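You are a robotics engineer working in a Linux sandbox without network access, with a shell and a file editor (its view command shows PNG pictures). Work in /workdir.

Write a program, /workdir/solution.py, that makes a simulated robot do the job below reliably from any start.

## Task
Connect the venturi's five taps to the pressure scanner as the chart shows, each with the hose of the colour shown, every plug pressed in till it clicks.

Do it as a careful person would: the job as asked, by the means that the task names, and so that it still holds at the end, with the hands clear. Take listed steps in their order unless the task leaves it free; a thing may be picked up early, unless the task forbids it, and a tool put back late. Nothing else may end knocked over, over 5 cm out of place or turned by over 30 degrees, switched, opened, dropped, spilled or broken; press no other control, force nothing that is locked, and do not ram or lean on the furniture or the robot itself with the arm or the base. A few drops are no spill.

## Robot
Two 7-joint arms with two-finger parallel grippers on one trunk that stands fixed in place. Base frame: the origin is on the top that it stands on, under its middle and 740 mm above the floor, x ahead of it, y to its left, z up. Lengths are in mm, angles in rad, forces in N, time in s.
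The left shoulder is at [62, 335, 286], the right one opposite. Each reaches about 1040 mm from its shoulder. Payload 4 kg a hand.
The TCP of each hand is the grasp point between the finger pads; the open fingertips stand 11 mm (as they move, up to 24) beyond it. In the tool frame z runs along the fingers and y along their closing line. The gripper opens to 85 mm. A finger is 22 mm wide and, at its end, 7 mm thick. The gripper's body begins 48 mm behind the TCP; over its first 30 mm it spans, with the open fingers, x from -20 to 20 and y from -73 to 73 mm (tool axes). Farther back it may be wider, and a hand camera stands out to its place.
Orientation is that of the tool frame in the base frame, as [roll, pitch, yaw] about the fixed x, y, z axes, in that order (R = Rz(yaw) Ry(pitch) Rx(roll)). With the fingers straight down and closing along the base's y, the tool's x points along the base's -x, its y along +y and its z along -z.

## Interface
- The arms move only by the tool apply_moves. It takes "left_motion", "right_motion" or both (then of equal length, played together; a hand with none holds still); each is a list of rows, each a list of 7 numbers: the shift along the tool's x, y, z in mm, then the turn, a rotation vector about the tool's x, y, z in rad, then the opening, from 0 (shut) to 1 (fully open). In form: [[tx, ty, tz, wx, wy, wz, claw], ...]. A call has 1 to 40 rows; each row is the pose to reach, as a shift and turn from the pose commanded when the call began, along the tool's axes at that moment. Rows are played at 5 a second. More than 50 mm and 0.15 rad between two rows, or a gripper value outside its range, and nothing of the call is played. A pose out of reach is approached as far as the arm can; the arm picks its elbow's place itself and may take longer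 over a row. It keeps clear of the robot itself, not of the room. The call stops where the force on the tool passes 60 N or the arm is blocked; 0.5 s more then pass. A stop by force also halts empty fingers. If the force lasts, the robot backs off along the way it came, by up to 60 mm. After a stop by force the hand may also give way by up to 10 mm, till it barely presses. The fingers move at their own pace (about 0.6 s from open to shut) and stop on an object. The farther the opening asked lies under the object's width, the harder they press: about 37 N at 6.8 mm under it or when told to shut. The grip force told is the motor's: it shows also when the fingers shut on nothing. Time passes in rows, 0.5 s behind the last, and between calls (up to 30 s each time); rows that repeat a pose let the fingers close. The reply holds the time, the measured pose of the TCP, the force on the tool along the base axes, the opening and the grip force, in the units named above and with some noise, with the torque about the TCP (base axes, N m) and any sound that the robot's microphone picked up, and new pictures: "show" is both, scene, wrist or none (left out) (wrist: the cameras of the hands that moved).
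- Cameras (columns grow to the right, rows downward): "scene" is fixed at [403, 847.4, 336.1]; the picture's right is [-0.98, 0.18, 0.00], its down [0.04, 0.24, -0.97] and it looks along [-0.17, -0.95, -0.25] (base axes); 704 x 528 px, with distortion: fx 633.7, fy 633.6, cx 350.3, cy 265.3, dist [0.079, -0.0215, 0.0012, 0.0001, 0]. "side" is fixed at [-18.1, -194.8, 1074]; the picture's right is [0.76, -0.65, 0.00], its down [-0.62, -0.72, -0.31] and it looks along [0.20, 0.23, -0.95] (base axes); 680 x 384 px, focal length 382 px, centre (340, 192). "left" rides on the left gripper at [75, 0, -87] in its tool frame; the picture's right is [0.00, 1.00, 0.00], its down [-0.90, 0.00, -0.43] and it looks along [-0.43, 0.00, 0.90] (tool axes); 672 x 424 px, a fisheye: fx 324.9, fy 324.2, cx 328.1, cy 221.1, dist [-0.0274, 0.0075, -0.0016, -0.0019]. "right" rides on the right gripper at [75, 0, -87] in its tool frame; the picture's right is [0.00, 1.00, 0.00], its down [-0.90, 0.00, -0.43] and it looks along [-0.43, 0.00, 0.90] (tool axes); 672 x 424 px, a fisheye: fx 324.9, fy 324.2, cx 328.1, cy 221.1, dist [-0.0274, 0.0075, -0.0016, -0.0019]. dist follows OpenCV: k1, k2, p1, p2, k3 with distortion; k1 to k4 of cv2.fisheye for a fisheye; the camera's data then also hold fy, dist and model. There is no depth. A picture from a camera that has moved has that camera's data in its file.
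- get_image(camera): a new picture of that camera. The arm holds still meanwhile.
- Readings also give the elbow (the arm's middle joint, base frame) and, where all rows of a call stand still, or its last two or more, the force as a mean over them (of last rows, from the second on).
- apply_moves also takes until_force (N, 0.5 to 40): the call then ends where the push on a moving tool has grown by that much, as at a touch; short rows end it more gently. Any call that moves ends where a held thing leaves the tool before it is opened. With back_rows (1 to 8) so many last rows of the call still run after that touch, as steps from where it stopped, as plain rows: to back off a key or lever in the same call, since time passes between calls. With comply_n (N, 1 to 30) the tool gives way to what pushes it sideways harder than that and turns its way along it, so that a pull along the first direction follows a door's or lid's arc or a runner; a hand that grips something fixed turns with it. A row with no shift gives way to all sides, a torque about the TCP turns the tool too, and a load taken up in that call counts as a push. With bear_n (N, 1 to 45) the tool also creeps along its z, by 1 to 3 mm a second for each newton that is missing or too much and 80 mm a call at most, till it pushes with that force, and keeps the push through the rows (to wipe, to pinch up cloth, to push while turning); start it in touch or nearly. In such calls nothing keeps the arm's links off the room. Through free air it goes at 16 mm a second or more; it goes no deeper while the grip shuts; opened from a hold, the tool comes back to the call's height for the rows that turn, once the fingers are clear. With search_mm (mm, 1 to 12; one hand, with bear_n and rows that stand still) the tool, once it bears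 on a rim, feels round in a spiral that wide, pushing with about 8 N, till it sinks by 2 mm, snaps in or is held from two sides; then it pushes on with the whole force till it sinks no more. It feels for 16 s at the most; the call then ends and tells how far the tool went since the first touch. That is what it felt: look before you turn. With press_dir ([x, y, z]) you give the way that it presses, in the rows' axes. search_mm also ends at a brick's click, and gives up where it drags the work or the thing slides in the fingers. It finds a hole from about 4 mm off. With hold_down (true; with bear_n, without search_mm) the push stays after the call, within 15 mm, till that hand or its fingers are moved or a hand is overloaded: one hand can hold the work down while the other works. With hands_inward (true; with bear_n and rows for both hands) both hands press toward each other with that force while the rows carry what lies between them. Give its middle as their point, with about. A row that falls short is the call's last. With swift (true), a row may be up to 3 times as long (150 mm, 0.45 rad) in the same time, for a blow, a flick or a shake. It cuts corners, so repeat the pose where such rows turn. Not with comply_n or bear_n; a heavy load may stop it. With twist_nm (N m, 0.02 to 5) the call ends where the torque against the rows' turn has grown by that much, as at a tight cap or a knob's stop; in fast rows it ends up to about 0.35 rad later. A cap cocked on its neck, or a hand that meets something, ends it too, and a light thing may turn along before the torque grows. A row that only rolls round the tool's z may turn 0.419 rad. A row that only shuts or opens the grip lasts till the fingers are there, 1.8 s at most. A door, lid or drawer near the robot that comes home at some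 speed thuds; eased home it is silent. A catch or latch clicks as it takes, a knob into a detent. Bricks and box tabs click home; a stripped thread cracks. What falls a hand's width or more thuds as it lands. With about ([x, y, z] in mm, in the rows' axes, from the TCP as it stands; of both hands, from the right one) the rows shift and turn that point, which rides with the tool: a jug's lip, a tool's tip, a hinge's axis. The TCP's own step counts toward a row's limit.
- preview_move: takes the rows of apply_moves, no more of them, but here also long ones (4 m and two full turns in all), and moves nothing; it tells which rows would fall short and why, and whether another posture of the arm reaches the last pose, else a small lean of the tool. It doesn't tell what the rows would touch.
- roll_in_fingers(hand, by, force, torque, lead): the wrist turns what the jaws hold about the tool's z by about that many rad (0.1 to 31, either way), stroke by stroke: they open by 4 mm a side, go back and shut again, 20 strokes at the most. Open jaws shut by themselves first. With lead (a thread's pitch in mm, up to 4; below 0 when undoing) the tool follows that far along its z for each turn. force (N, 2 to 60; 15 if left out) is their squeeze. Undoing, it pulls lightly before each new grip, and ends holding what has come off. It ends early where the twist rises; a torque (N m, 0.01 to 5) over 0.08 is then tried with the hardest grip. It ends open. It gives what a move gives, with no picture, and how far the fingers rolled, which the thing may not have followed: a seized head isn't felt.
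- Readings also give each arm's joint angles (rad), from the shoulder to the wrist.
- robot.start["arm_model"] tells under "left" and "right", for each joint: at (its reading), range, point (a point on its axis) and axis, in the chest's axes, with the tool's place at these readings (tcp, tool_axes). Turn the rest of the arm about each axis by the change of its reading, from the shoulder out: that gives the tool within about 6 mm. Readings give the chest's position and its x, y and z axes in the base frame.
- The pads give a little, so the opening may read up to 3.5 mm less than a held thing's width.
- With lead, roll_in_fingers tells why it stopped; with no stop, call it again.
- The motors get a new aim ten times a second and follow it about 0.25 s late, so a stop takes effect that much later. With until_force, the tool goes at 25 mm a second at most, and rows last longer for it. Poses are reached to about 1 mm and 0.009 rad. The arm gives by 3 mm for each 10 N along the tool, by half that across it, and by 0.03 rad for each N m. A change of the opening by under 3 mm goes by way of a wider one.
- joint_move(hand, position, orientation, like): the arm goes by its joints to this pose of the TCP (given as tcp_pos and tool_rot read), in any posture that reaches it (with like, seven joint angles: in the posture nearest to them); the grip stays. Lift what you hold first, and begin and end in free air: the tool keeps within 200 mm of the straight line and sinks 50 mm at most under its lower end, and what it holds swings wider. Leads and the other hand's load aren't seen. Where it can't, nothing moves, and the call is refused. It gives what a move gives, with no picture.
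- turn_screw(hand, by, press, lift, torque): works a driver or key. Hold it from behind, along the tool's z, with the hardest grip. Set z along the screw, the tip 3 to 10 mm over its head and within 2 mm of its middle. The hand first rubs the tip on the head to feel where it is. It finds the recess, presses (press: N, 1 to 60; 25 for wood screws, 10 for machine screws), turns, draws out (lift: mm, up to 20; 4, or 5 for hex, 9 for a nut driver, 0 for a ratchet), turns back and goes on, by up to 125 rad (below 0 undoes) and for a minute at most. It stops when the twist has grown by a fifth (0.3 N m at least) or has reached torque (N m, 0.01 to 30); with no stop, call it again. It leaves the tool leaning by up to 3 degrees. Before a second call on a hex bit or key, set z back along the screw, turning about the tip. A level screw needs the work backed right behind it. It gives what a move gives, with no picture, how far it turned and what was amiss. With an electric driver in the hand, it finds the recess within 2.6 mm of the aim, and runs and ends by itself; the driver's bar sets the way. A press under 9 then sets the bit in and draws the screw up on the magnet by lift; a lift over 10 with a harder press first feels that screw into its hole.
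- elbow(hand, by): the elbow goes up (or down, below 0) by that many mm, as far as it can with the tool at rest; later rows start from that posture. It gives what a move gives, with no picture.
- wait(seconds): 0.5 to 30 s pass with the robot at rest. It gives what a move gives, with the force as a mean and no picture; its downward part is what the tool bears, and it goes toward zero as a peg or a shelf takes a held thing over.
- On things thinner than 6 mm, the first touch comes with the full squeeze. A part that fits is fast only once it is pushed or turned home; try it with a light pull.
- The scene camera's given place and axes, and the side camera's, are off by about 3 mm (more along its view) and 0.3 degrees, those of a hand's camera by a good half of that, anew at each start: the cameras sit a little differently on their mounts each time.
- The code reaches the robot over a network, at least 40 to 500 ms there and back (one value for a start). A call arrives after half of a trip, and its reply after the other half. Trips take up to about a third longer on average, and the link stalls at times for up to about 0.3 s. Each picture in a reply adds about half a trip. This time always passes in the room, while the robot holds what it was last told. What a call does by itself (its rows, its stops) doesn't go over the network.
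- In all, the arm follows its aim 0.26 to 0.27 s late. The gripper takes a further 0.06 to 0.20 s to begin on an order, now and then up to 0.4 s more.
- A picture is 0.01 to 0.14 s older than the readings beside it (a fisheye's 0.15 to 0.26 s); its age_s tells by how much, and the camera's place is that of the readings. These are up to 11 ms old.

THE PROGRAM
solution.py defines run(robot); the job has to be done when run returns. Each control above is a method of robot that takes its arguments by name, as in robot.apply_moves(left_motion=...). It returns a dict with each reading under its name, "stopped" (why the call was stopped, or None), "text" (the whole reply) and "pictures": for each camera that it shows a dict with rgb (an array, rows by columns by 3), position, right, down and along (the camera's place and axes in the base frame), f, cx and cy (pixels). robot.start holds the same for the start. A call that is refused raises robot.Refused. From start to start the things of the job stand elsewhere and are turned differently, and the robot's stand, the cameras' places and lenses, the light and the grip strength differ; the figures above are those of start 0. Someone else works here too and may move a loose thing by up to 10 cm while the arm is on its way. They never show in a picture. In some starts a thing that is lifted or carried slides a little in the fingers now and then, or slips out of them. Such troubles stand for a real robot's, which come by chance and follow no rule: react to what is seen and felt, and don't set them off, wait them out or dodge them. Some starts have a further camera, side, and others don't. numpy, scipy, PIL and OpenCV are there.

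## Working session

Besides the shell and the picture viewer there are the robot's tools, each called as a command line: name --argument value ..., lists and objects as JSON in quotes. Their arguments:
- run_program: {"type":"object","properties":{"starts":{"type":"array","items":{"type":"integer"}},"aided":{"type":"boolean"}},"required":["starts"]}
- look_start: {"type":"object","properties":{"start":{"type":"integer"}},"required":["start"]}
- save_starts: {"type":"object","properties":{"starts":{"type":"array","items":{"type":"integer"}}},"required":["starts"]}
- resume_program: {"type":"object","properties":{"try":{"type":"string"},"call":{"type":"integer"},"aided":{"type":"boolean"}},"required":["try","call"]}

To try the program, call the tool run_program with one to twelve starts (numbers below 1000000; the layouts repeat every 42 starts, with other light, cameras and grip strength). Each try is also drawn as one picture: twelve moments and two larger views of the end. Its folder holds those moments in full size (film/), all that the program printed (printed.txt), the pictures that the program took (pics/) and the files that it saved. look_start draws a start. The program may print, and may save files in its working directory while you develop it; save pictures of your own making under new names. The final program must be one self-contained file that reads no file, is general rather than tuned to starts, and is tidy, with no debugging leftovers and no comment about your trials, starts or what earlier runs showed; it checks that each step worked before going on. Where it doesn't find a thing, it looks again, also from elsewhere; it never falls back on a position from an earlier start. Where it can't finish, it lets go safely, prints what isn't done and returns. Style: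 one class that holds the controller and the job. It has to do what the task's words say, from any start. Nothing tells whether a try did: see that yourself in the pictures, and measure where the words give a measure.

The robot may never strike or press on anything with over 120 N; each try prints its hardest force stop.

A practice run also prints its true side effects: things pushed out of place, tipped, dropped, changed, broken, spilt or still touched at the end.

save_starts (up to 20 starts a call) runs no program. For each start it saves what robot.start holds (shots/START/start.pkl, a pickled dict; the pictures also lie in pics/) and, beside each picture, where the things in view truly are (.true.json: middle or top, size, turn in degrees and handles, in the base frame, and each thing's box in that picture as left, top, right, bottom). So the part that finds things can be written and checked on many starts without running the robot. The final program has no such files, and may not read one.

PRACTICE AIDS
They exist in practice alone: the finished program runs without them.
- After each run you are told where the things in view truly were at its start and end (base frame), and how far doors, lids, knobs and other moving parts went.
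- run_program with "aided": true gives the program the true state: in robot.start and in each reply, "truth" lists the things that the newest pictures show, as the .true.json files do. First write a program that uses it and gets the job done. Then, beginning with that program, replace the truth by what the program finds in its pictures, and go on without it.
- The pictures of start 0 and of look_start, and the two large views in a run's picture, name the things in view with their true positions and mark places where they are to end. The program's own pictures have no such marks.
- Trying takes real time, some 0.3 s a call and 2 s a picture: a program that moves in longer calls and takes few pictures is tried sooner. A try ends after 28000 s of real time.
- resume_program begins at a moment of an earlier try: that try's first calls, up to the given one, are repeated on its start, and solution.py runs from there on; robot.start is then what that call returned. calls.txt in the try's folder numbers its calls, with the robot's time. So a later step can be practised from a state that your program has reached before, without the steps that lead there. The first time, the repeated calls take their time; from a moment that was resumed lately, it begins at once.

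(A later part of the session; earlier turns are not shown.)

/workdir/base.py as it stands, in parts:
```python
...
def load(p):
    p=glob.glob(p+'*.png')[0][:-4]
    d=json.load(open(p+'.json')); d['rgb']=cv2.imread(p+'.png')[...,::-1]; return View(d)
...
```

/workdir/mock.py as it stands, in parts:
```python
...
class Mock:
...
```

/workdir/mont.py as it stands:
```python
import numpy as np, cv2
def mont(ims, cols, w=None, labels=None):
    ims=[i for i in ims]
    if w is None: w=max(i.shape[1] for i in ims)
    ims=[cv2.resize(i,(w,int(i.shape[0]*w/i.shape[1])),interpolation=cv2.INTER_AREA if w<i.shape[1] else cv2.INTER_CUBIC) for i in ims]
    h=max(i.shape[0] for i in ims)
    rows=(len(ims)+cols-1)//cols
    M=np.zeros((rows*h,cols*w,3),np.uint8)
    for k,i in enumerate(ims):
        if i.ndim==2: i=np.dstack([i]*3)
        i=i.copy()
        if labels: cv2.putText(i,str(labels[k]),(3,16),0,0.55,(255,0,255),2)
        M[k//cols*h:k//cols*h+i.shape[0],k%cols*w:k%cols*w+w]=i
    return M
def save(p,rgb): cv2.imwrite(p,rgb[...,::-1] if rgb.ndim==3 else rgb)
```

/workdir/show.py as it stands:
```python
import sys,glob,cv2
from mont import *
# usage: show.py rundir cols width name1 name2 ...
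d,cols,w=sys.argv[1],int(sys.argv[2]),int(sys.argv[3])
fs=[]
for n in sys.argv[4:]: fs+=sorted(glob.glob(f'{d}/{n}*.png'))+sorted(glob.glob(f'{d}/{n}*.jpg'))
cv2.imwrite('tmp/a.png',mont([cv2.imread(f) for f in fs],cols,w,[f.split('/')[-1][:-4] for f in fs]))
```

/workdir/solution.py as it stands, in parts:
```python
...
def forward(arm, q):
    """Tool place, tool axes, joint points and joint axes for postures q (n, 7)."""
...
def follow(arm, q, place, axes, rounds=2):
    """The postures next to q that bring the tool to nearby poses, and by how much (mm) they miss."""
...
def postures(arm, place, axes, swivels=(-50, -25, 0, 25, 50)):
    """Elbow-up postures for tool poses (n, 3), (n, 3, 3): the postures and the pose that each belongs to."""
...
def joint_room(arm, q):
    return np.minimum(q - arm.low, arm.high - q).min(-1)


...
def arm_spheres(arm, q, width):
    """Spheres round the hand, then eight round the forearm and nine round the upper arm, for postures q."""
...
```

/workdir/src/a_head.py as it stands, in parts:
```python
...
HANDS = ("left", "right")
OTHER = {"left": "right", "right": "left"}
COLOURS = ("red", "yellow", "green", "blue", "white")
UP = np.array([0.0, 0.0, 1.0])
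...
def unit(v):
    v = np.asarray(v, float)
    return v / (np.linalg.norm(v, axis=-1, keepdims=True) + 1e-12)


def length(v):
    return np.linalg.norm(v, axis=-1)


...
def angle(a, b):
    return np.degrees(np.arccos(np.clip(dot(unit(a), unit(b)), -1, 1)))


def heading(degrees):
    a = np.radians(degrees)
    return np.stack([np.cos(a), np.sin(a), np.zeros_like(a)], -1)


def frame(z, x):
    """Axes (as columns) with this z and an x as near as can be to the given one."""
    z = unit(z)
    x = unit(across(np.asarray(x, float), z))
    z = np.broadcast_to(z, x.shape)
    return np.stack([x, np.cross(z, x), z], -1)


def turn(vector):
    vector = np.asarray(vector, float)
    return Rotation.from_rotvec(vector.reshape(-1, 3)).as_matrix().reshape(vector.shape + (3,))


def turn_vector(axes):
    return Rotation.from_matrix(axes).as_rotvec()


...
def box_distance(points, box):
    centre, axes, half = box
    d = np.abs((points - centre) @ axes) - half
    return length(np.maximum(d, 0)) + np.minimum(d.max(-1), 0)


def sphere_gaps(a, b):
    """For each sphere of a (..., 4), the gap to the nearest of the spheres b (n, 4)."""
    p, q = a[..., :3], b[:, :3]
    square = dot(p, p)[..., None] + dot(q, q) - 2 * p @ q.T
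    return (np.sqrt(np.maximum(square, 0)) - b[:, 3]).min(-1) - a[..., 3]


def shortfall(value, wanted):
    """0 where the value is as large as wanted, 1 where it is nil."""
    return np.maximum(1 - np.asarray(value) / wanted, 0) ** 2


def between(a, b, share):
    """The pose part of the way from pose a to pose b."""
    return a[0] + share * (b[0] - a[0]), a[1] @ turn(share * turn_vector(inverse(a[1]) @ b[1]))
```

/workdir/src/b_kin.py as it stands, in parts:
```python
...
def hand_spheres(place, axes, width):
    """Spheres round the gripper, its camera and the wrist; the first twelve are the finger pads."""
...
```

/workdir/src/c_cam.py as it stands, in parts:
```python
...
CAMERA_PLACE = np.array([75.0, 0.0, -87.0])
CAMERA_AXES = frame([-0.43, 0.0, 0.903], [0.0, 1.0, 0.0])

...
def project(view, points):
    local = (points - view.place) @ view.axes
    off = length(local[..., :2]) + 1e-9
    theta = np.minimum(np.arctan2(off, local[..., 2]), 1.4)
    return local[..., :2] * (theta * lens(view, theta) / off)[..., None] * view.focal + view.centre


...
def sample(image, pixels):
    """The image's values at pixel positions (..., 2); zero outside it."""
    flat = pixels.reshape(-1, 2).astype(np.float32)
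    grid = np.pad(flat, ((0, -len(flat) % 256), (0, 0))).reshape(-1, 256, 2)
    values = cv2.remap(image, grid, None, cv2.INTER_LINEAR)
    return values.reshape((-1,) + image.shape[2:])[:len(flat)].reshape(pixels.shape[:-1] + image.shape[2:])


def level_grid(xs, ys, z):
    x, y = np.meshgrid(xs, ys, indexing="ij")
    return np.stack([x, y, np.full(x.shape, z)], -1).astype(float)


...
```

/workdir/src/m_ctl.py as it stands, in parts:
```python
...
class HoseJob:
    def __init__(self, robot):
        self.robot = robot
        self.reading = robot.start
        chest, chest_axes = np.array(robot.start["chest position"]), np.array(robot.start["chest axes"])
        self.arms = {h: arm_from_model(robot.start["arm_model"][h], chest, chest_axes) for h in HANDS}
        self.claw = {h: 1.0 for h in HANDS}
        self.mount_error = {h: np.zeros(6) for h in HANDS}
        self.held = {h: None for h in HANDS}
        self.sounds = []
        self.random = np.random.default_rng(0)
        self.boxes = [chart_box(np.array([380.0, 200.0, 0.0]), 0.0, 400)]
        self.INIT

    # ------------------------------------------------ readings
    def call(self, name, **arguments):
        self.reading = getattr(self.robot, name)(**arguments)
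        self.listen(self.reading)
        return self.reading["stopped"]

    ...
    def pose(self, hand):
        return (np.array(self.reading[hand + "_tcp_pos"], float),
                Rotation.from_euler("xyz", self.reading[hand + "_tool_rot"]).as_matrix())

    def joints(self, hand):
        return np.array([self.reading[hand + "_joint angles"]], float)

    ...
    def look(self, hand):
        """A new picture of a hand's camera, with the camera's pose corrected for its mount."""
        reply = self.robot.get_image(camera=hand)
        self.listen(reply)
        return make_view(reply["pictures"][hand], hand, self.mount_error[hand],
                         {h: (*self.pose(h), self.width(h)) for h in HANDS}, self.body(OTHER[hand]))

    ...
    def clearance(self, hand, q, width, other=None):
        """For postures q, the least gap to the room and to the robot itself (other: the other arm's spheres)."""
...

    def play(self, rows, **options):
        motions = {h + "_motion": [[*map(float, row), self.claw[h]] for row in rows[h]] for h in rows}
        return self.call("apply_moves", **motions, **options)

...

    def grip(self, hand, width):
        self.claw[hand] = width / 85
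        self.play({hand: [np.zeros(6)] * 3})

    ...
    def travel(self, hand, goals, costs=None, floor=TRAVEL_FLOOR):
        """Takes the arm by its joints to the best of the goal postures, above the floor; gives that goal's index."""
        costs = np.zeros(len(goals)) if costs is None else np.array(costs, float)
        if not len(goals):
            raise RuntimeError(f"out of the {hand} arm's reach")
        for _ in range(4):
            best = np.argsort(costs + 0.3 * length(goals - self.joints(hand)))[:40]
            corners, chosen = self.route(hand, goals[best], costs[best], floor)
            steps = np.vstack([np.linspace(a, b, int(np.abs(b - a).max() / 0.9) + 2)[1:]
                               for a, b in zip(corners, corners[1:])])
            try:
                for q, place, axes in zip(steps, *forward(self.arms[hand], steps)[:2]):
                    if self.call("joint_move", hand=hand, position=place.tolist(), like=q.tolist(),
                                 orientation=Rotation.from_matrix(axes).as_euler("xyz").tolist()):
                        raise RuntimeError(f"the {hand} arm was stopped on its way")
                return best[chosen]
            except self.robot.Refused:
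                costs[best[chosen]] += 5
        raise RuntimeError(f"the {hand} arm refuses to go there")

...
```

```bash
cd /workdir; cat >> src/c_cam.py <<'E'

def remount(view, error):
    """The view with its camera shifted and turned on its mount (along its own axes) from the given pose."""
    place, axes = view.given
    return Record(**{**vars(view), "place": place + axes @ error[:3], "axes": axes @ turn(error[3:])})


def make_view(picture, hand, error, tools, other_arm):
    """A picture with its camera and a mask of the pixels that the robot doesn't hide."""
    given = np.array(picture["position"], float), frame(picture["along"], picture["right"])
    view = remount(Record(hand=hand, rgb=np.asarray(picture["rgb"], np.float32), given=given, dist=picture["dist"],
                          focal=np.array([picture["f"], picture["fy"]]),
                          centre=np.array([picture["cx"], picture["cy"]])), error)
    mask = np.zeros(view.rgb.shape[:2], np.uint8)
    for *centre, radius in np.vstack([hand_spheres(*tools[hand])[:32], other_arm]):
        distance = length(centre - view.place)
        if angle(centre - view.place, view.axes[:, 2]) < 75:
            size = view.focal[0] * np.arcsin(min(radius / distance, 1))
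            cv2.circle(mask, project(view, np.array(centre)).astype(int).tolist(), int(size + 3), 1, -1)
    rows, columns = np.indices(mask.shape)
    inside = np.hypot(columns - view.centre[0], rows - view.centre[1]) < 1.03 * view.focal[0]
    view.open = ((mask == 0) & inside).astype(np.float32)
    return view

E
cat > dev.py <<'E'
import glob,pickle,json,sys,time
for f in sorted(glob.glob('/workdir/src/[a-l]_*.py')): exec(compile(open(f).read(),f,'exec'))
from mont import *
np.set_printoptions(precision=2,suppress=True,linewidth=170)
def views(d): return [make_view(v['pic'],v['hand'],np.zeros(6),v['tools'],v['body']) for v in pickle.load(open(d+'/views.pkl','rb'))]
def u8(x): return np.clip(x,0,255).astype(np.uint8)
def truth(i):
    T={}
    for f in glob.glob(f'/workdir/shots/{i}/pics/000_*.true.json'):
        for t in json.load(open(f))['things']: T[(t['name'],tuple(t['centre']))]=t
    return list(T.values())
E
python3 -c "
from dev import *
ims=[]
for i in (7,17,11):
    V=views(f'runs/008_start{i}')
    c=[t['centre'] for t in truth(i) if t['name']=='hose chart'][0]
    g=level_grid(np.arange(c[0]-130,c[0]-400,-1),np.arange(c[1]+210,c[1]-220,-1),50)
    ims+=[u8(V[0].rgb*(0.6+0.4*V[0].open[...,None])),u8(V[6].rgb)]+[u8(sample(v.rgb,project(v,g))) for v in (V[1],V[3])]
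save('tmp/a.png',mont(ims,4,500))
"
```

```text
(no output)
```

View /workdir/tmp/a.png

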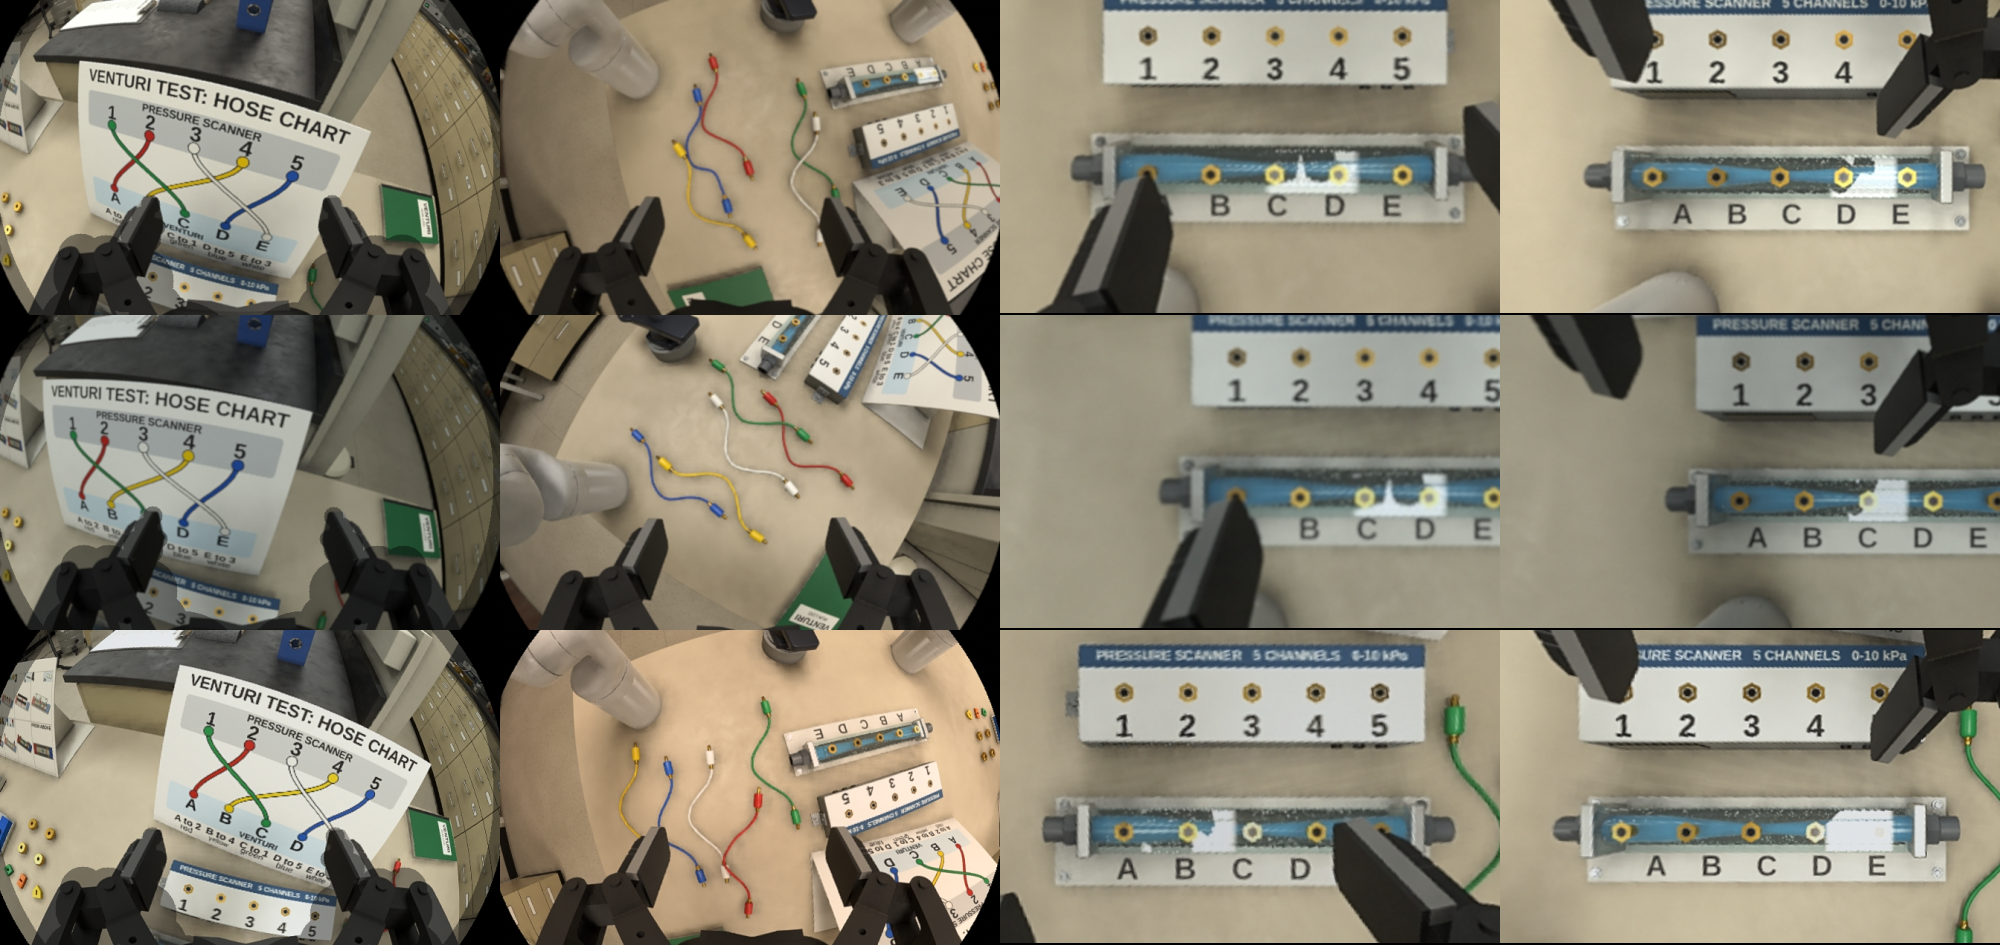

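```bash
cd /workdir; python3 - <<'E'
s=open('src/c_cam.py').read()
s=s.replace("CAMERA_AXES = frame([-0.43, 0.0, 0.903], [0.0, 1.0, 0.0])","AIM_AXES = frame([-0.26, 0.0, 0.966], [0.0, 1.0, 0.0])  # through the middle of what the fingers leave free")
s=s.replace("CAMERA_AXES","AIM_AXES")
s=s.replace("def make_view(picture, hand, error, tools, other_arm):","def make_view(picture, hand, error, white, tools, other_arm):")
s=s.replace("""rgb=np.asarray(picture["rgb"], np.float32), given=given, dist=picture["dist"],
                          focal""","""rgb=(picture["rgb"] / white).astype(np.float32), given=given, tools=tools,
                          dist=picture["dist"], focal""")
open('src/c_cam.py','w').write(s)
s=open('dev.py').read()
s=s.replace("np.zeros(6),","np.zeros(6),np.ones(3),")
open('dev.py','w').write(s)
E
cat > src/d_rig.py <<'E'

# ---------------------------------------------------------------- the sockets and the chart

SOCKET_PITCH, SOCKET_ROWS, SOCKET_HEIGHT = 55.0, 120.0, 50.5
CHART_SLOPE, CHART_PITCH, CHART_ROWS = np.radians(62), 67.2, (101.0, 215.0)
HUES = {"red": (0.80, 0.17, 0.16), "yellow": (0.93, 0.76, 0.14), "green": (0.17, 0.56, 0.27),
        "blue": (0.16, 0.32, 0.72), "white": (1.0, 1.0, 1.0)}


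def saturation(rgb):
    return (rgb.max(-1) - rgb.min(-1)) / (rgb.max(-1) + 15)


def ring_mean(image, inner, outer, step):
    r = np.hypot(*np.mgrid[-26:27, -26:27]) * step
    kernel = np.clip((outer - r) / step + 0.5, 0, 1) - np.clip((inner - r) / step + 0.5, 0, 1)
    return cv2.filter2D(image, -1, (kernel / kernel.sum()).astype(np.float32))


def socket_likeness(view, grid, step):
    """How much each point of a level grid looks like a brass ring round a dark bore."""
    pixels = project(view, grid)
    rgb = sample(view.rgb, pixels)
    brass = (rgb[..., :2].min(-1) - rgb[..., 2]).clip(0) / (rgb.max(-1) + 30)
    light = np.log(rgb[..., 0] + 30)
    ring = ring_mean(brass, 4.5, 7, step) - ring_mean(brass, 9, 12, step)
    bore = ring_mean(light, 3.8, 6, step) - ring_mean(light, -1, 3, step)
    seen = ring_mean(sample(view.open, pixels), -1, 11, step) > 0.99
    return np.sqrt(ring.clip(0) * bore.clip(0)) * seen


def row_points(x, y, z, yaw):
    """Five sockets, first to last, in a row that faces away from the heading yaw."""
    return np.array([x, y, z]) + np.outer(np.arange(-2, 3) * SOCKET_PITCH, heading(yaw - 90))


def find_rows(views):
    """The row of taps and the row of ports, each as x, y, z, yaw; None if they are not in view."""
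    grid = level_grid(np.arange(40, 560), np.arange(-200, 560), SOCKET_HEIGHT)
    likeness = cv2.dilate(np.max([socket_likeness(v, grid, 1.0) for v in views], 0).clip(0, 0.2), np.ones((3, 3)))
    best = 0, None, None
    for yaw in np.arange(-45, 45.1, 0.75):
        offsets = np.vstack([row_points(*heading(yaw) * s * SOCKET_ROWS / 2, yaw) for s in (-1, 1)])
        total = sum(np.roll(likeness, -np.round(o[:2]).astype(int), (0, 1)) for o in offsets)
        _, score, _, (column, row) = cv2.minMaxLoc(cv2.GaussianBlur(total, (0, 0), 1.5))
        if score > best[0]:
            best = score, grid[row, column], yaw
    score, middle, yaw = best
    if score < 1.5:
        return None
    view = views[-1]
    beside = [row_points(*middle + heading(yaw) * s * SOCKET_ROWS / 2 + heading(yaw + 90) * 20, yaw) for s in (-1, 1)]
    near, far = (np.median(sample(view.rgb, project(view, p))[:, 0]) for p in beside)
    yaw += 0 if far > near else 180
    return np.array([[*middle + heading(yaw) * s * SOCKET_ROWS / 2, yaw] for s in (-1, 1)])


def socket_pixel(view, socket):
    """Where a socket that is expected at a point shows in the picture; None if it is hidden or in glare."""
    span = np.arange(-40, 41) * 0.5
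    likeness = socket_likeness(view, level_grid(socket[0] + span, socket[1] + span, socket[2]), 0.5)[26:55, 26:55]
    if likeness.max() < 0.12:
        return None
    offset = (np.array(ndimage.center_of_mass((likeness - 0.7 * likeness.max()).clip(0))) - 14) * 0.5
    return project(view, socket + [*offset, 0])


def adjust_rows(views, rows):
    """Fits both rows and the cameras' mounts to the pictures: rows, mount errors, and how often each socket agreed."""
    def sockets(x):
        return np.vstack([row_points(*x[:4]), row_points(*x[4:8])])

    def misses(x):
        moved = [remount(v, x[8:].reshape(2, 6)[HANDS.index(v.hand)]) for v in views]
        return np.array([project(moved[i], sockets(x)[k]) - pixel for i, k, pixel in sightings])

    first = np.r_[rows.ravel(), np.zeros(12)]
    spread = np.r_[[50, 50, 0.5, 10] * 2, [1.5, 1.5, 2.5, 0.003, 0.003, 0.003] * 2]
    sightings = [(i, k, socket_pixel(v, s)) for i, v in enumerate(views) for k, s in enumerate(sockets(first))]
    sightings = [s for s in sightings if s[2] is not None]
    x = least_squares(lambda x: np.r_[misses(x).ravel() / 0.4, (x - first) / spread], first,
                      loss="soft_l1", x_scale=spread).x
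    agreed = np.bincount([k for (_, k, _), m in zip(sightings, misses(x)) if length(m) < 1.2], minlength=10)
    return x[:8].reshape(2, 4), dict(zip(HANDS, x[8:].reshape(2, 6))), agreed


def chart_axes(yaw):
    """The chart's axes as columns: into the board, to its left, up along it."""
    return frame(heading(yaw) * np.cos(CHART_SLOPE) + UP * np.sin(CHART_SLOPE), heading(yaw))


def chart_box(foot, yaw, half_width=212.0):
    axes = chart_axes(yaw)
    return foot + axes @ [50, 0, 150], axes, np.array([51.0, half_width, 153.0])


def chart_dots(yaw, outward=0.0, sideways=0.0):
    """The dots of the taps, then of the ports, from the middle of the chart's lower edge."""
    return np.array([(0, (2 - i) * CHART_PITCH + sideways, row + side * outward)
                     for row, side in zip(CHART_ROWS, (-1, 1)) for i in range(5)]) @ chart_axes(yaw).T


def name_colours(samples):
    """Shares the five colours out among five samples; None unless each is clearly its own."""
    apart = angle(samples[:, None], np.array([HUES[c] for c in COLOURS]))
    names = linear_sum_assignment(apart)[1]
    if (names != apart.argmin(1)).any() or apart.min(1).max() > 16 or samples.max(1).min() < 0.3 * samples.max():
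        return None
    return [COLOURS[i] for i in names]


def read_chart(view):
    """The chart's foot, its heading and {colour: (tap, port)}; None if it can't be read in this picture."""
    ink = cv2.GaussianBlur(saturation(view.rgb).clip(0, 0.6) * view.open, (0, 0), 2)

    def best_of(xs, ys, yaws):
        feet = level_grid(xs, ys, 0).reshape(-1, 1, 3)
        found = []
        for yaw in yaws:
            on, *off = (sample(ink, project(view, feet + chart_dots(yaw, *o))) for o in ((0, 0), (9, 12), (9, -12)))
            score = (on - np.maximum(*off)).sum(1)
            found.append((score.max(), *feet[score.argmax(), 0, :2], yaw))
        return max(found)[1:]

    x, y, yaw = best_of(np.arange(300, 620, 4), np.arange(-60, 460, 5), np.arange(-30, 31, 3.0))
    x, y, yaw = best_of(x + np.arange(-6, 7), y + np.arange(-6, 7), yaw + np.arange(-3, 3.1, 0.5))
    foot = np.array([x, y, 0])
    pixels = project(view, foot + chart_dots(yaw))
    taps, ports = map(name_colours, sample(cv2.GaussianBlur(view.rgb, (0, 0), 1.2), pixels).reshape(2, 5, 3))
    if taps is None or ports is None or sample(view.open, pixels).min() < 1:
        return None
    return foot, yaw, {c: (taps.index(c), ports.index(c)) for c in COLOURS}


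def scanner_white(views, ports):
    """A camera's colour cast, from the scanner's white top between the ports."""
    pixels = [project(v, (ports[1:] + ports[:-1]) / 2) for v in views]
    seen = np.vstack([sample(v.rgb, p)[sample(v.open, p) == 1] for v, p in zip(views, pixels)])
    return np.median(seen / seen.mean(1, keepdims=True), 0)

E
python3 -c "
from dev import *
for i in (4,7,17,16,3,11):
    V=views(f'runs/008_start{i}');t=time.time()
    r=find_rows(V[1:2]); t1=time.time()
    r2,err,ag=adjust_rows(V[1:6],r)
    print(i,r2.ravel(),ag,[np.r_[e[:3],np.degrees(e[3:])] for e in err.values()])
    S=np.vstack([row_points(*x) for x in r2])
    res=[project(remount(v,err[v.hand]),s)-socket_pixel(v,s) for v in V[1:6] for s in S if socket_pixel(v,s) is not None]
    W={h:scanner_white([v for v in V[1:6] if v.hand==h],S[5:]) for h in HANDS}
    V[0].rgb/=W['left'];V[0].open[:]=1; t2=time.time()
    c=read_chart(V[0]); T=[t for t in truth(i) if t['name']=='hose chart'][0]
    print('   ',np.std(res,0),*W.values(),c and (c[0]+heading(c[1])*96.5-T['centre'],c[1]-T['yaw']-90,list(c[2].values())),np.diff([t,t1,t2,time.time()]))
"
```

```text
4 [253.74 159.89  51.82  -0.16 373.75 159.5   50.26  -0.14] [5 5 5 4 3 5 5 5 4 3] [array([ 0.12,  0.27, -0.83,  0.31,  0.14,  0.13]), array([ 0.58, -1.39, -0.47,  0.01, -0.09, -0.05])]
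    [0.31 0.17] [1.04 1.02 0.94] [1.04 1.02 0.94] (array([  -2.94,   -0.25, -133.  ]), np.float64(-0.5), [(0, 1), (1, 3), (2, 0), (3, 4), (4, 2)]) [0.4  1.22 0.45]
7 [205.54 209.01  50.62  -0.15 325.75 208.68  49.33  -0.14] [4 5 5 5 4 3 5 5 5 3] [array([ 3.24, -0.45, -1.6 , -0.22, -0.17, -0.03]), array([ 0.88,  0.5 , -2.76, -0.22,  0.18,  0.  ])]
    [0.31 0.13] [1.02 1.02 0.95] [1.07 1.02 0.92] None [0.35 1.11 0.47]
17 [203.74 209.38  51.54   0.11 323.62 209.35  49.92   0.07] [4 5 4 4 4 5 5 3 3 4] [array([ 0.3 ,  3.83,  0.85,  0.38,  0.2 , -0.14]), array([-0.68, -1.68,  0.25,  0.07, -0.2 ,  0.28])]
    [0.27 0.22] [0.99 1.02 0.99] [1.04 1.01 0.95] None [0.36 1.26 0.45]
16 [256.03 159.51  50.07  -0.12 376.05 159.16  48.32  -0.08] [3 4 4 5 4 5 4 4 5 5] [array([ 0.55, -0.39,  0.08,  0.03, -0.07,  0.04]), array([ 0.88,  2.23, -1.62,  0.03, -0.06,  0.21])]
    [0.25 0.3 ] [1.03 1.01 0.95] [1.03 1.01 0.96] (array([   1.37,    0.05, -133.  ]), np.float64(1.0), [(0, 1), (1, 3), (2, 0), (3, 4), (4, 2)]) [0.37 1.38 0.45]
3 [255.56 210.83  49.3   -0.15 375.62 210.55  47.52  -0.12] [4 4 5 4 4 5 5 5 5 4] [array([-0.69, -1.01,  4.57, -0.3 , -0.05,  0.01]), array([ 0.87, -0.69, -0.94,  0.05,  0.02,  0.08])]
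    [0.19 0.23] [1.01 1.02 0.98] [0.99 1.02 0.99] (array([   1.47,    0.47, -133.  ]), np.float64(-0.5), [(0, 1), (1, 3), (2, 0), (3, 4), (4, 2)]) [0.37 1.3  0.46]
11 [255.78 110.63  49.88  -0.14 375.81 110.2   48.14  -0.17] [5 5 4 4 3 3 5 5 5 4] [array([-0.23, -1.02,  1.76, -0.16, -0.08,  0.07]), array([-1.84,  0.74, -0.89, -0.02,  0.05,  0.18])]
    [0.41 0.28] [1.01 1.02 0.97] [1.11 1.   0.89] None [0.37 1.11 0.46]
```

```bash
cd /workdir; cat > t3.py <<'E'
from dev import *
for i in (4,7,17,16,3,11):
    V=views(f'runs/008_start{i}')
    r=find_rows(V[1:2]); V=V[1:7]
    S=np.vstack([row_points(*x) for x in r])
    sg=[(i,k,socket_pixel(v,s)) for i,v in enumerate(V) for k,s in enumerate(S)]; sg=[s for s in sg if s[2] is not None]
    def miss(x):
        S=np.vstack([row_points(*x[:4]),row_points(*x[4:8])]); M=[]
        for v in V:
            h=HANDS.index(v.hand); m=remount(v,x[8:20].reshape(2,6)[h]); m.focal=m.focal*(1+x[20+h]/100); M.append(m)
        return np.array([project(M[i],S[k])-p for i,k,p in sg])
    for fs in (1e-4,1):
        f=np.r_[r.ravel(),np.zeros(14)]; sp=np.r_[[50,50,5,10]*2,[1.5,1.5,2.5,.003,.003,.003]*2,fs,fs]
        x=least_squares(lambda x:np.r_[miss(x).ravel()/.3,(x-f)/sp],f,x_scale=sp,loss='soft_l1').x
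        m=miss(x);I=np.array([s[0] for s in sg])
        print(i,x[:8],x[20:],m.std(0),np.array([m[I==k].mean(0) for k in range(5)]).ravel(),np.mean([m[I==k].std() for k in range(5)]).round(2))
E
python3 t3.py
```

```text
4 [253.98 159.73  52.12   0.04 374.01 159.76  50.4    0.05] [ 0. -0.] [0.29 0.14] [ 0.02 -0.11  0.32  0.04 -0.22  0.02 -0.13  0.04  0.13 -0.03] 0.2
4 [253.99 159.73  52.09   0.04 374.01 159.76  50.36   0.05] [ 0.13 -0.02] [0.29 0.14] [ 0.02 -0.1   0.32  0.03 -0.22  0.02 -0.13  0.04  0.13 -0.03] 0.2
7 [205.56 209.06  49.78  -0.01 325.74 209.06  48.44  -0.03] [-0.  0.] [0.28 0.14] [-0.06  0.12 -0.22 -0.15  0.31  0.05  0.26  0.01 -0.29  0.01] 0.18
7 [205.56 209.05  49.78  -0.01 325.75 209.06  48.46  -0.02] [-0.34  0.24] [0.28 0.14] [-0.06  0.12 -0.21 -0.15  0.3   0.05  0.26  0.01 -0.29  0.01] 0.18
17 [203.59 209.35  51.88  -0.   323.52 209.13  49.89  -0.04] [ 0. -0.] [0.28 0.18] [ 0.16 -0.1  -0.08 -0.05 -0.25  0.18 -0.15  0.09  0.2  -0.09] 0.24
17 [203.62 209.33  51.8    0.01 323.52 209.14  49.87  -0.03] [ 0.88 -0.24] [0.25 0.17] [ 0.14 -0.08 -0.01 -0.05 -0.22  0.18 -0.13  0.08  0.18 -0.1 ] 0.22
16 [256.08 159.78  47.4   -0.16 376.14 159.41  45.65  -0.1 ] [0. 0.] [0.23 0.2 ] [ 0.03  0.09 -0.18 -0.01  0.09 -0.06  0.13 -0.18 -0.09  0.17] 0.21
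16 [256.08 159.8   47.11  -0.17 376.16 159.45  45.33  -0.1 ] [0.6  0.07] [0.21 0.19] [ 0.03  0.08 -0.19 -0.02  0.1  -0.05  0.13 -0.16 -0.09  0.15] 0.2
3 [255.56 211.14  47.6   -0.26 375.61 210.64  45.86  -0.22] [0. 0.] [0.18 0.12] [ 0.09  0.09 -0.07 -0.03 -0.02 -0.09  0.01 -0.07  0.01  0.06] 0.14
3 [255.56 211.14  47.56  -0.26 375.62 210.64  45.82  -0.21] [0.19 0.05] [0.18 0.12] [ 0.09  0.09 -0.06 -0.03 -0.02 -0.08  0.01 -0.07  0.01  0.06] 0.15
11 [255.78 110.82  48.2   -0.2  375.77 110.33  46.44  -0.21] [-0.  0.] [0.36 0.21] [ 0.28  0.14 -0.34 -0.07  0.24 -0.06  0.18  0.01 -0.12  0.08] 0.27
11 [255.77 110.83  48.17  -0.19 375.77 110.35  46.4   -0.19] [-0.27  0.3 ] [0.36 0.2 ] [ 0.27  0.15 -0.33 -0.08  0.24 -0.05  0.15  0.01 -0.12  0.08] 0.26
```

```bash
cd /workdir
python3 - <<'E'
s=open('src/d_rig.py').read()
s=s.replace("SOCKET_HEIGHT = 55.0, 120.0, 50.5","SOCKET_HEIGHT = 55.0, 120.0, 50.0").replace("[50, 50, 0.5, 10]","[50, 50, 0.6, 10]")
open('src/d_rig.py','w').write(s)
s=open('src/m_ctl.py').read()
s=s.replace("        self.INIT\n","""        self.white = {h: np.ones(3) for h in HANDS}
        self.aim = {h: self.pose(h) for h in HANDS}
        self.sockets = {}
        self.done = []
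""")
s=s.replace("hand, self.mount_error[hand],\n","hand, self.mount_error[hand], self.white[hand],\n")
a=s.index("    def play"); b=s.index("    def grip")
s=s[:a]+'''    def play(self, paths, **options):
        """One call of rows through lists of poses. Keeps track of the commanded poses; tells why it stopped."""
        motions = {}
        for hand, path in paths.items():
            place, axes = self.aim[hand]
            motions[hand + "_motion"] = [np.r_[(p - place) @ axes, turn_vector(axes.T @ r), self.claw[hand]].tolist()
                                         for p, r in path]
        stopped = self.call("apply_moves", **motions, **options)
        for hand, path in paths.items():
            short = "out of reach" in self.reading["text"] or length(path[-1][0] - self.pose(hand)[0]) > 10
            stopped = stopped or short and "fell short"
            self.aim[hand] = self.pose(hand) if stopped or "bear_n" in options else path[-1]
        return stopped

    def glide(self, goals, step=25.0, **options):
        """Moves one hand or both in straight lines to their goal poses; tells whether they got there."""
        count = max(max(length(p - self.aim[h][0]) / step, length(turn_vector(self.aim[h][1].T @ r)) / 0.09)
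                    for h, (p, r) in goals.items())
        shares = np.r_[np.linspace(0, 1, int(count) + 2)[1:], 1]
        paths = {h: [between(self.aim[h], goals[h], s) for s in shares] for h in goals}
        return not any(self.play({h: paths[h][i:i + 40] for h in paths}, **options) for i in range(0, len(shares), 40))

    def shift(self, hand, by, **options):
        place, axes = self.aim[hand]
        return self.glide({hand: (place + by, axes)}, **options)

'''+s[b:]
s=s.replace("self.play({hand: [np.zeros(6)] * 3})","self.play({hand: [self.aim[hand]] * 3})")
s=s.replace("""                    if self.call("joint_move", hand=hand, position=place.tolist(), like=q.tolist(),
                                 orientation=Rotation.from_matrix(axes).as_euler("xyz").tolist()):
""","""                    stopped = self.call("joint_move", hand=hand, position=place.tolist(), like=q.tolist(),
                                        orientation=Rotation.from_matrix(axes).as_euler("xyz").tolist())
                    self.aim[hand] = self.pose(hand) if stopped else (place, axes)
                    if stopped:
""")
open('src/m_ctl.py','w').write(s)
E
cat > src/e_grip.py <<'E'

# ---------------------------------------------------------------- plugs and grips
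# A plug is a Record with the centre of its coloured body and its axis, which points to its tip.
# A grip is the same, in the tool's frame.

BODY_HALF, BODY_RADIUS, STEM_END, FERRULE_END, STEM_RADIUS = 13.0, 8.0, 25.0, 21.0, 3.2
PICK_SLANT, AIR_SLANT = 42.0, 36.0
CARRY_HEIGHT = 180.0


def into_tool(plug, pose):
    return Record(centre=(plug.centre - pose[0]) @ pose[1], axis=plug.axis @ pose[1])


def out_of_tool(grip, pose):
    return Record(centre=pose[0] + pose[1] @ grip.centre, axis=pose[1] @ grip.axis)


def planned_grip(slant, lying):
    """The grip with the fingers at this angle to the plug, on the body's rear; a lying plug is held at their corner."""
    s, c = np.sin(np.radians(slant)), np.cos(np.radians(slant))
    axis, under = np.array([s, 0, c]), np.sign(s) * np.array([-c, 0, s])
    corners = np.array([[11.0, 0, 24], [-11.0, 0, 24]])
    along = (corners @ axis).max() + 6 - BODY_HALF if abs(slant) < 55 else (corners @ axis).mean()
    depth = (corners @ under).max() + 1 - BODY_RADIUS if lying else (corners @ under).min() + 2
    return Record(centre=along * axis + depth * under, axis=axis)


def grip_is_good(grip):
    """Whether a plug that is held like this can be pressed home without the fingers landing first."""
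    proud = grip.centre @ grip.axis + BODY_HALF - np.array([11, 0, 24]) @ grip.axis
    line = grip.centre + np.outer(np.arange(-12.5, 13), grip.axis)
    held = ((np.abs(line[:, 0]) < 11) & (line[:, 2] < 24)).sum()
    return 24 < np.degrees(np.arctan2(grip.axis[0], grip.axis[2])) < 52 and proud > 1.5 and held > 5


def holding_pose(centre, axis, lean, grip):
    """The tool pose that holds a plug there with this grip, the wrist leaning out of the plug's axis toward lean."""
    axes = frame(axis, lean) @ frame(grip.axis, -UP).T
    return centre - axes @ grip.centre, axes


def plug_spheres(plug):
    return np.array([[*plug.centre + s * plug.axis, r] for s, r in ((21, 4), (7, 9), (0, 9), (-7, 9), (-18, 4))])


def arch_spheres(tap, port):
    """Spheres along the arch that a connected hose makes."""
    t = np.linspace(0, np.pi, 15)[:, None]
    rise = 0.45 * np.sqrt(max(220 ** 2 - length(port - tap) ** 2, 0))
    return np.c_[(tap + port + (tap - port) * np.cos(t)) / 2 + (36 + rise * np.sin(t)) * UP, np.full(15, 4.0)]

E
cat > src/n_plan.py <<'E'

    # ------------------------------------------------ planning

    def strain(self, hand, q, width):
        """The cost of postures for being near a joint's end or an obstacle; infinite where they won't do."""
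        room, gap = joint_room(self.arms[hand], q), self.clearance(hand, q, width)
        return np.where((room < 0.08) | (gap < 2), np.inf, 4 * shortfall(room, 0.45) + 4 * shortfall(gap, 25))

    def rehearse(self, hand, q, goal, steps, width=20.0):
        """Follows straight moves from postures q to goal poses: the postures (n, steps, 7) and each move's cost."""
        arm = self.arms[hand]
        start = forward(arm, q)[:2]
        trail, cost = [], np.zeros(len(q))
        for share in np.linspace(0, 1, steps + 1)[1:]:
            before = q
            q = follow(arm, q, *between(start, goal, share - 0.5 / steps), rounds=1)[0]
            q, miss = follow(arm, q, *between(start, goal, share))
            smooth = (miss < 2) & (np.abs(q - before).max(1) < 0.8)
            cost = np.maximum(cost, np.where(smooth, self.strain(hand, q, width), np.inf))
            trail.append(q)
        return np.stack(trail, 1), cost

    def crowding(self, spheres, colour):
        """The cost of hands for coming near the plugs and the arch of a connected hose."""
        plugs = np.vstack([plug_spheres(Record(centre=s + BODY_HALF * UP, axis=-UP)) for s in self.sockets[colour]])
        return (8 * shortfall(sphere_gaps(spheres, plugs).min(-1), 10)
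                + 2 * shortfall(sphere_gaps(spheres, arch_spheres(*self.sockets[colour])).min(-1), 15))

    def seatings(self, hand, socket, grip):
        """The ways in which a hand can bring a plug down into a socket."""
        leans = np.arange(0, 360, 15.0)
        place, axes = holding_pose(socket + BODY_HALF * UP, -UP, heading(leans), grip)
        q, owner = postures(self.arms[hand], place, axes, (-35, 0, 35))
        raised = place[owner] + (CARRY_HEIGHT - BODY_HALF - socket[2]) * UP, axes[owner]
        trail, cost = self.rehearse(hand, q, raised, 2)
        cost = np.maximum(cost, self.strain(hand, q, 30.0))
        good = np.isfinite(cost)
        return Record(lean=leans[owner][good], raised=trail[good, -1], cost=cost[good],
                      spheres=arm_spheres(self.arms[hand], q[good], 30.0))

    def choose_order(self):
        """The order of the hoses that leaves the hands the most room beside those already connected."""
        table = {}
        for colour, ends in self.sockets.items():
            for pair in (ends, ends[::-1]):
                ways = [self.seatings(h, s, planned_grip(PICK_SLANT, True)) for h, s in zip(HANDS, pair)]
                keep = [cheapest_of_each(w.lean, w.cost) for w in ways]
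                left, right = (w.spheres[k] for w, k in zip(ways, keep))
                if not len(left) or not len(right):
                    continue
                base = (ways[0].cost[keep[0], None] + ways[1].cost[keep[1]]
                        + 20 * shortfall([sphere_gaps(right, a).min(1) for a in left], 50))
                extra = {c: self.crowding(left, c)[:, None] + self.crowding(right, c) for c in COLOURS if c != colour}
                for before in itertools.chain(*(itertools.combinations(extra, n) for n in range(5))):
                    key = colour, frozenset(before)
                    table[key] = min(table.get(key, 1e3), (base + sum(extra[c] for c in before)).min())
        self.table = table
        return min(itertools.permutations(COLOURS),
                   key=lambda order: sum(table.get((c, frozenset(order[:i])), 1e3) ** 2 for i, c in enumerate(order)))

    def carries(self, hand, socket, grip, meeting):
        """The moves from each meeting pose to a socket, rehearsed backward; at most two for each pose."""
        ways = self.seatings(hand, socket, grip)
        cost = ways.cost + sum(self.crowding(ways.spheres, c) for c in self.done)
        best = cheapest_of_each(ways.lean + np.sign(ways.raised[:, 5]), cost)[:12]
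        way, pose = (a.ravel() for a in np.meshgrid(best, np.arange(len(meeting[0]))))
        swing = (bearing(meeting[1][pose, :, 0]) - ways.lean[way] + 180) % 360 - 180
        way, pose, swing = (a[np.abs(swing) < 110] for a in (way, pose, swing))
        trail, moving = self.rehearse(hand, ways.raised[way], (meeting[0][pose], meeting[1][pose]), 6)
        total = cost[way] + moving + (swing / 120) ** 2
        good = np.isfinite(total)
        return Record(pose=pose[good], lean=ways.lean[way][good], swing=swing[good], cost=total[good],
                      trail=np.concatenate([ways.raised[way, None], trail], 1)[good])

    def stays(self, hand, meeting):
        """Like carries, for a hand that only comes to the meeting poses."""
        q, pose = postures(self.arms[hand], *meeting, (0,))
        cost = self.strain(hand, q, 30.0)
        good = np.isfinite(cost)
        return Record(pose=pose[good], lean=np.zeros(good.sum()), swing=np.zeros(good.sum()), cost=cost[good],
                      trail=q[good, None].repeat(7, 1))

    def plan_meeting(self, colour, holder, hanging):
        """Where the free hand takes the hanging plug (given in the holder's frame) and how both go on from there."""
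        taker, grip = OTHER[holder], planned_grip(AIR_SLANT, False)
        spots = np.array([[x, y, CARRY_HEIGHT] for x, y in ((240, -110), (330, -140), (400, -90), (300, -40),
                                                            (220, 20), (340, 60), (280, 170))])
        spot, yaw = (a.ravel() for a in np.meshgrid(np.arange(len(spots)), np.arange(0, 360, 24.0)))
        upright = frame(-UP, heading(yaw))
        poses = {holder: (spots[spot] - upright @ hanging.centre, upright),
                 taker: holding_pose(spots[spot], -UP, heading(yaw), grip)}
        over_rig = sum(box_distance(p * [1, 1, 0], self.rig_box) < 40 for p in (poses[holder][0], spots[spot]))
        plans = []
        for first, second in itertools.permutations(self.sockets[colour]):
            if grip_is_good(self.held[holder]):
                a = self.carries(holder, first, self.held[holder], poses[holder])
                b = self.carries(taker, second, grip, poses[taker])
            else:
                a, b = self.stays(holder, poses[holder]), self.stays(taker, poses[taker])
            backed = standoff((poses[taker][0][b.pose], poses[taker][1][b.pose]))
            waiting, extra = self.rehearse(taker, b.trail[:, -1], backed, 2, 60.0)
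            own = [a.cost + 0.7 * over_rig[a.pose] + 0.15 * length(a.trail[:, -1] - self.joints(holder)),
                   b.cost + extra + 0.05 * length(waiting[:, -1] - self.joints(taker))]
            i, j = np.nonzero(spot[a.pose][:, None] == spot[b.pose])
            chord = (poses[taker][0][b.pose[j]] - poses[holder][0][a.pose[i]]) * [1, 1, 0]
            facing = angle(chord, heading(yaw[b.pose[j]]))
            cost = own[0][i] + own[1][j] + np.where(facing < 100, ((facing - 45) / 45) ** 2, np.inf)
            if grip_is_good(self.held[holder]):
                veer = (bearing(chord) - bearing(second - first) + 180) % 360 - 180
                cost += (veer / 90) ** 2 + ((a.swing[i] + b.swing[j] - 2 * veer) / 100) ** 2
                for way, k, toward in ((a, i, second - first), (b, j, first - second)):
                    cost += 20 * shortfall(angle(heading(way.lean[k]), toward), 100)
            for k in np.argsort(cost)[:500]:
                if not cost[k] < min([p.cost for p in plans], default=np.inf):
                    break
                mine = arm_spheres(self.arms[holder], a.trail[i[k], [0, 1, 2, 3, 4, 5, 6, 6]], 20.0)
                theirs = arm_spheres(self.arms[taker], np.vstack([b.trail[j[k]], waiting[j[k], -1]]), 40.0)
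                gap = min(sphere_gaps(m, t).min() for m, t in zip(mine, theirs))
                if gap > 20:
                    plans.append(Record(cost=cost[k] + 10 * shortfall(gap, 70), socket={holder: first, taker: second},
                                        lean={holder: a.lean[i[k]], taker: b.lean[j[k]]}, yaw=yaw[b.pose[j[k]]],
                                        start={holder: a.trail[i[k], -1:], taker: waiting[j[k], -1:]}))
        if not plans:
            raise RuntimeError("no way to bring both hands to the sockets")
        return min(plans, key=lambda p: p.cost)
E
cat >> src/a_head.py <<'E'

def bearing(v):
    return np.degrees(np.arctan2(v[..., 1], v[..., 0]))


def cheapest_of_each(kinds, costs):
    """The index of the cheapest entry of each kind, the cheapest first."""
    order = np.argsort(costs)
    return order[np.sort(np.unique(kinds[order], return_index=True)[1])]

E
cat >> src/e_grip.py <<'E'

def standoff(pose):
    """Where a hand waits before it takes a hanging plug."""
    place, axes = pose
    return place + 55 * unit(axes[..., 0] * [1, 1, 0]) + 25 * UP, axes

E
cat > t4.py <<'E'
import glob,time,sys
src=''.join(open(f).read() for f in sorted(glob.glob('src/*.py')));exec(src)
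from mock import *
np.set_printoptions(precision=2,suppress=True,linewidth=170)
for (x,y,cx) in [(205,210,390),(255,110,460),(255,210,450),(205,110,400),(205,160,420)]:
    j=HoseJob(Mock(globals(),0))
    T,P=row_points(x,y,50.7,0),row_points(x+120,y,49.2,0)
    j.sockets={c:(T[a],P[b]) for c,(a,b) in zip(COLOURS,[(0,1),(1,3),(2,0),(3,4),(4,2)])}
    I=np.eye(3)
    j.boxes=[chart_box(np.array([cx,y,0.]),0.),(np.array([x,y,25.]),I,np.array([25,180,28.])),(np.array([x+120,y,25.]),I,np.array([42,150,25.]))]
    j.rig_box=(np.array([x+55,y,0.]),I,np.array([110,190,50.]))
    t=time.time();o=j.choose_order();print(x,y,o,[round(float(j.table.get((c,frozenset(o[:i])),99)),1) for i,c in enumerate(o)],round(time.time()-t,1))
    for c in o:
        out=[]
        for h in HANDS:
            for sg in (1,-1):
                j.held[h]=planned_grip(42,True);t=time.time()
                try:
                    p=j.plan_meeting(c,h,Record(centre=np.array([-90,40*sg,185.])))
                    out.append(f"{p.cost:.1f} {'LR'[int(p.socket['left'][0]>x+50)]}tap L{p.lean['left']:.0f} R{p.lean['right']:.0f}")
                except RuntimeError as e: out.append('FAIL')
        print('  ',c,out,round(time.time()-t,1)); j.done.append(c)
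E
python3 t4.py
```

```text
205 210 ('red', 'white', 'yellow', 'green', 'blue') [0.1, 0.0, 2.1, 0.0, 0.0] 0.7
   red ['4.5 Ltap L60 R300', '6.6 Ltap L60 R300', '5.9 Ltap L45 R285', '7.0 Ltap L45 R285'] 1.8
   white ['1.9 Ltap L255 R300', '2.0 Ltap L255 R300', '4.6 Ltap L240 R285', '6.5 Ltap L240 R285'] 1.8
   yellow ['8.0 Ltap L240 R285', '5.8 Ltap L240 R285', '5.1 Rtap L285 R240', '4.4 Rtap L285 R240'] 1.6
   green ['2.3 Rtap L75 R195', '1.4 Rtap L75 R195', '1.1 Rtap L60 R210', '1.4 Rtap L75 R210'] 1.5
   blue ['6.1 Rtap L300 R180', '6.8 Rtap L300 R180', '2.6 Rtap L300 R180', '3.0 Rtap L300 R180'] 1.7
255 110 ('yellow', 'blue', 'white', 'red', 'green') [0.0, 0.0, 0.3, 0.8, 0.0] 0.7
   yellow ['3.5 Ltap L45 R300', '3.2 Ltap L240 R300', '1.4 Ltap L45 R300', '2.2 Ltap L45 R300'] 1.7
   blue ['2.3 Ltap L225 R300', '1.4 Ltap L225 R300', '0.6 Ltap L210 R300', '0.9 Ltap L210 R300'] 1.9
   white ['2.5 Rtap L60 R300', '2.2 Rtap L60 R300', '2.3 Rtap L45 R300', '1.3 Rtap L60 R300'] 1.6
   red ['6.9 Rtap L60 R195', '5.7 Rtap L60 R195', '2.9 Rtap L45 R195', '2.7 Rtap L45 R195'] 1.5
   green ['3.4 Rtap L60 R180', '2.9 Rtap L75 R180', '1.2 Rtap L75 R180', '2.4 Rtap L75 R180'] 1.5
255 210 ('white', 'red', 'yellow', 'green', 'blue') [0.0, 0.0, 0.0, 0.0, 1.3] 0.6
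   white ['1.7 Rtap L75 R165', '1.2 Rtap L75 R165', '1.1 Rtap L75 R180', '0.8 Rtap L60 R300'] 1.5
   red ['5.7 Rtap L60 R240', '4.4 Rtap L60 R240', '4.2 Rtap L60 R240', '2.7 Rtap L60 R240'] 1.5
   yellow ['7.0 Ltap L240 R285', '5.1 Ltap L240 R285', '5.5 Rtap L270 R225', '4.9 Rtap L270 R225'] 1.9
   green ['2.3 Rtap L75 R195', '1.4 Rtap L75 R195', '1.1 Rtap L75 R195', '1.3 Rtap L75 R210'] 1.6
   blue ['12.6 Ltap L270 R300', '10.9 Ltap L270 R300', '3.8 Rtap L300 R195', '5.3 Rtap L300 R180'] 2.0
205 110 ('blue', 'yellow', 'white', 'red', 'green') [0.0, 0.2, 0.8, 1.3, 0.0] 0.7
   blue ['4.2 Ltap L240 R300', '3.0 Ltap L240 R300', '2.1 Rtap L60 R150', '2.2 Rtap L60 R150'] 1.6
   yellow ['6.5 Rtap L60 R210', '4.7 Rtap L60 R210', '3.8 Rtap L45 R180', '3.3 Rtap L45 R180'] 1.5
   white ['3.8 Rtap L60 R315', '3.2 Rtap L60 R315', '3.5 Rtap L60 R315', '2.1 Rtap L60 R315'] 1.6
   red ['7.1 Rtap L60 R195', '5.8 Rtap L60 R195', '4.2 Rtap L60 R195', '3.3 Rtap L60 R195'] 1.6
   green ['2.9 Rtap L60 R180', '2.7 Rtap L60 R180', '1.7 Rtap L60 R180', '2.5 Rtap L60 R180'] 1.5
205 160 ('red', 'white', 'yellow', 'blue', 'green') [0.0, 0.0, 0.6, 1.5, 0.0] 0.7
   red ['5.5 Rtap L285 R255', '5.1 Rtap L285 R255', '4.9 Rtap L315 R255', '3.7 Rtap L45 R255'] 1.5
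   white ['6.9 Ltap L240 R300', '7.2 Ltap L240 R300', '2.9 Rtap L315 R150', '5.1 Rtap L315 R165'] 1.9
   yellow ['5.7 Ltap L225 R270', '3.9 Ltap L225 R300', '2.9 Rtap L315 R225', '2.1 Rtap L315 R225'] 1.7
   blue ['6.0 Rtap L240 R180', '5.5 Rtap L300 R180', '1.9 Rtap L330 R165', '2.2 Rtap L330 R180'] 1.6
   green ['2.6 Rtap L60 R180', '2.4 Rtap L60 R180', '1.2 Rtap L60 R180', '1.9 Rtap L60 R180'] 1.7
```

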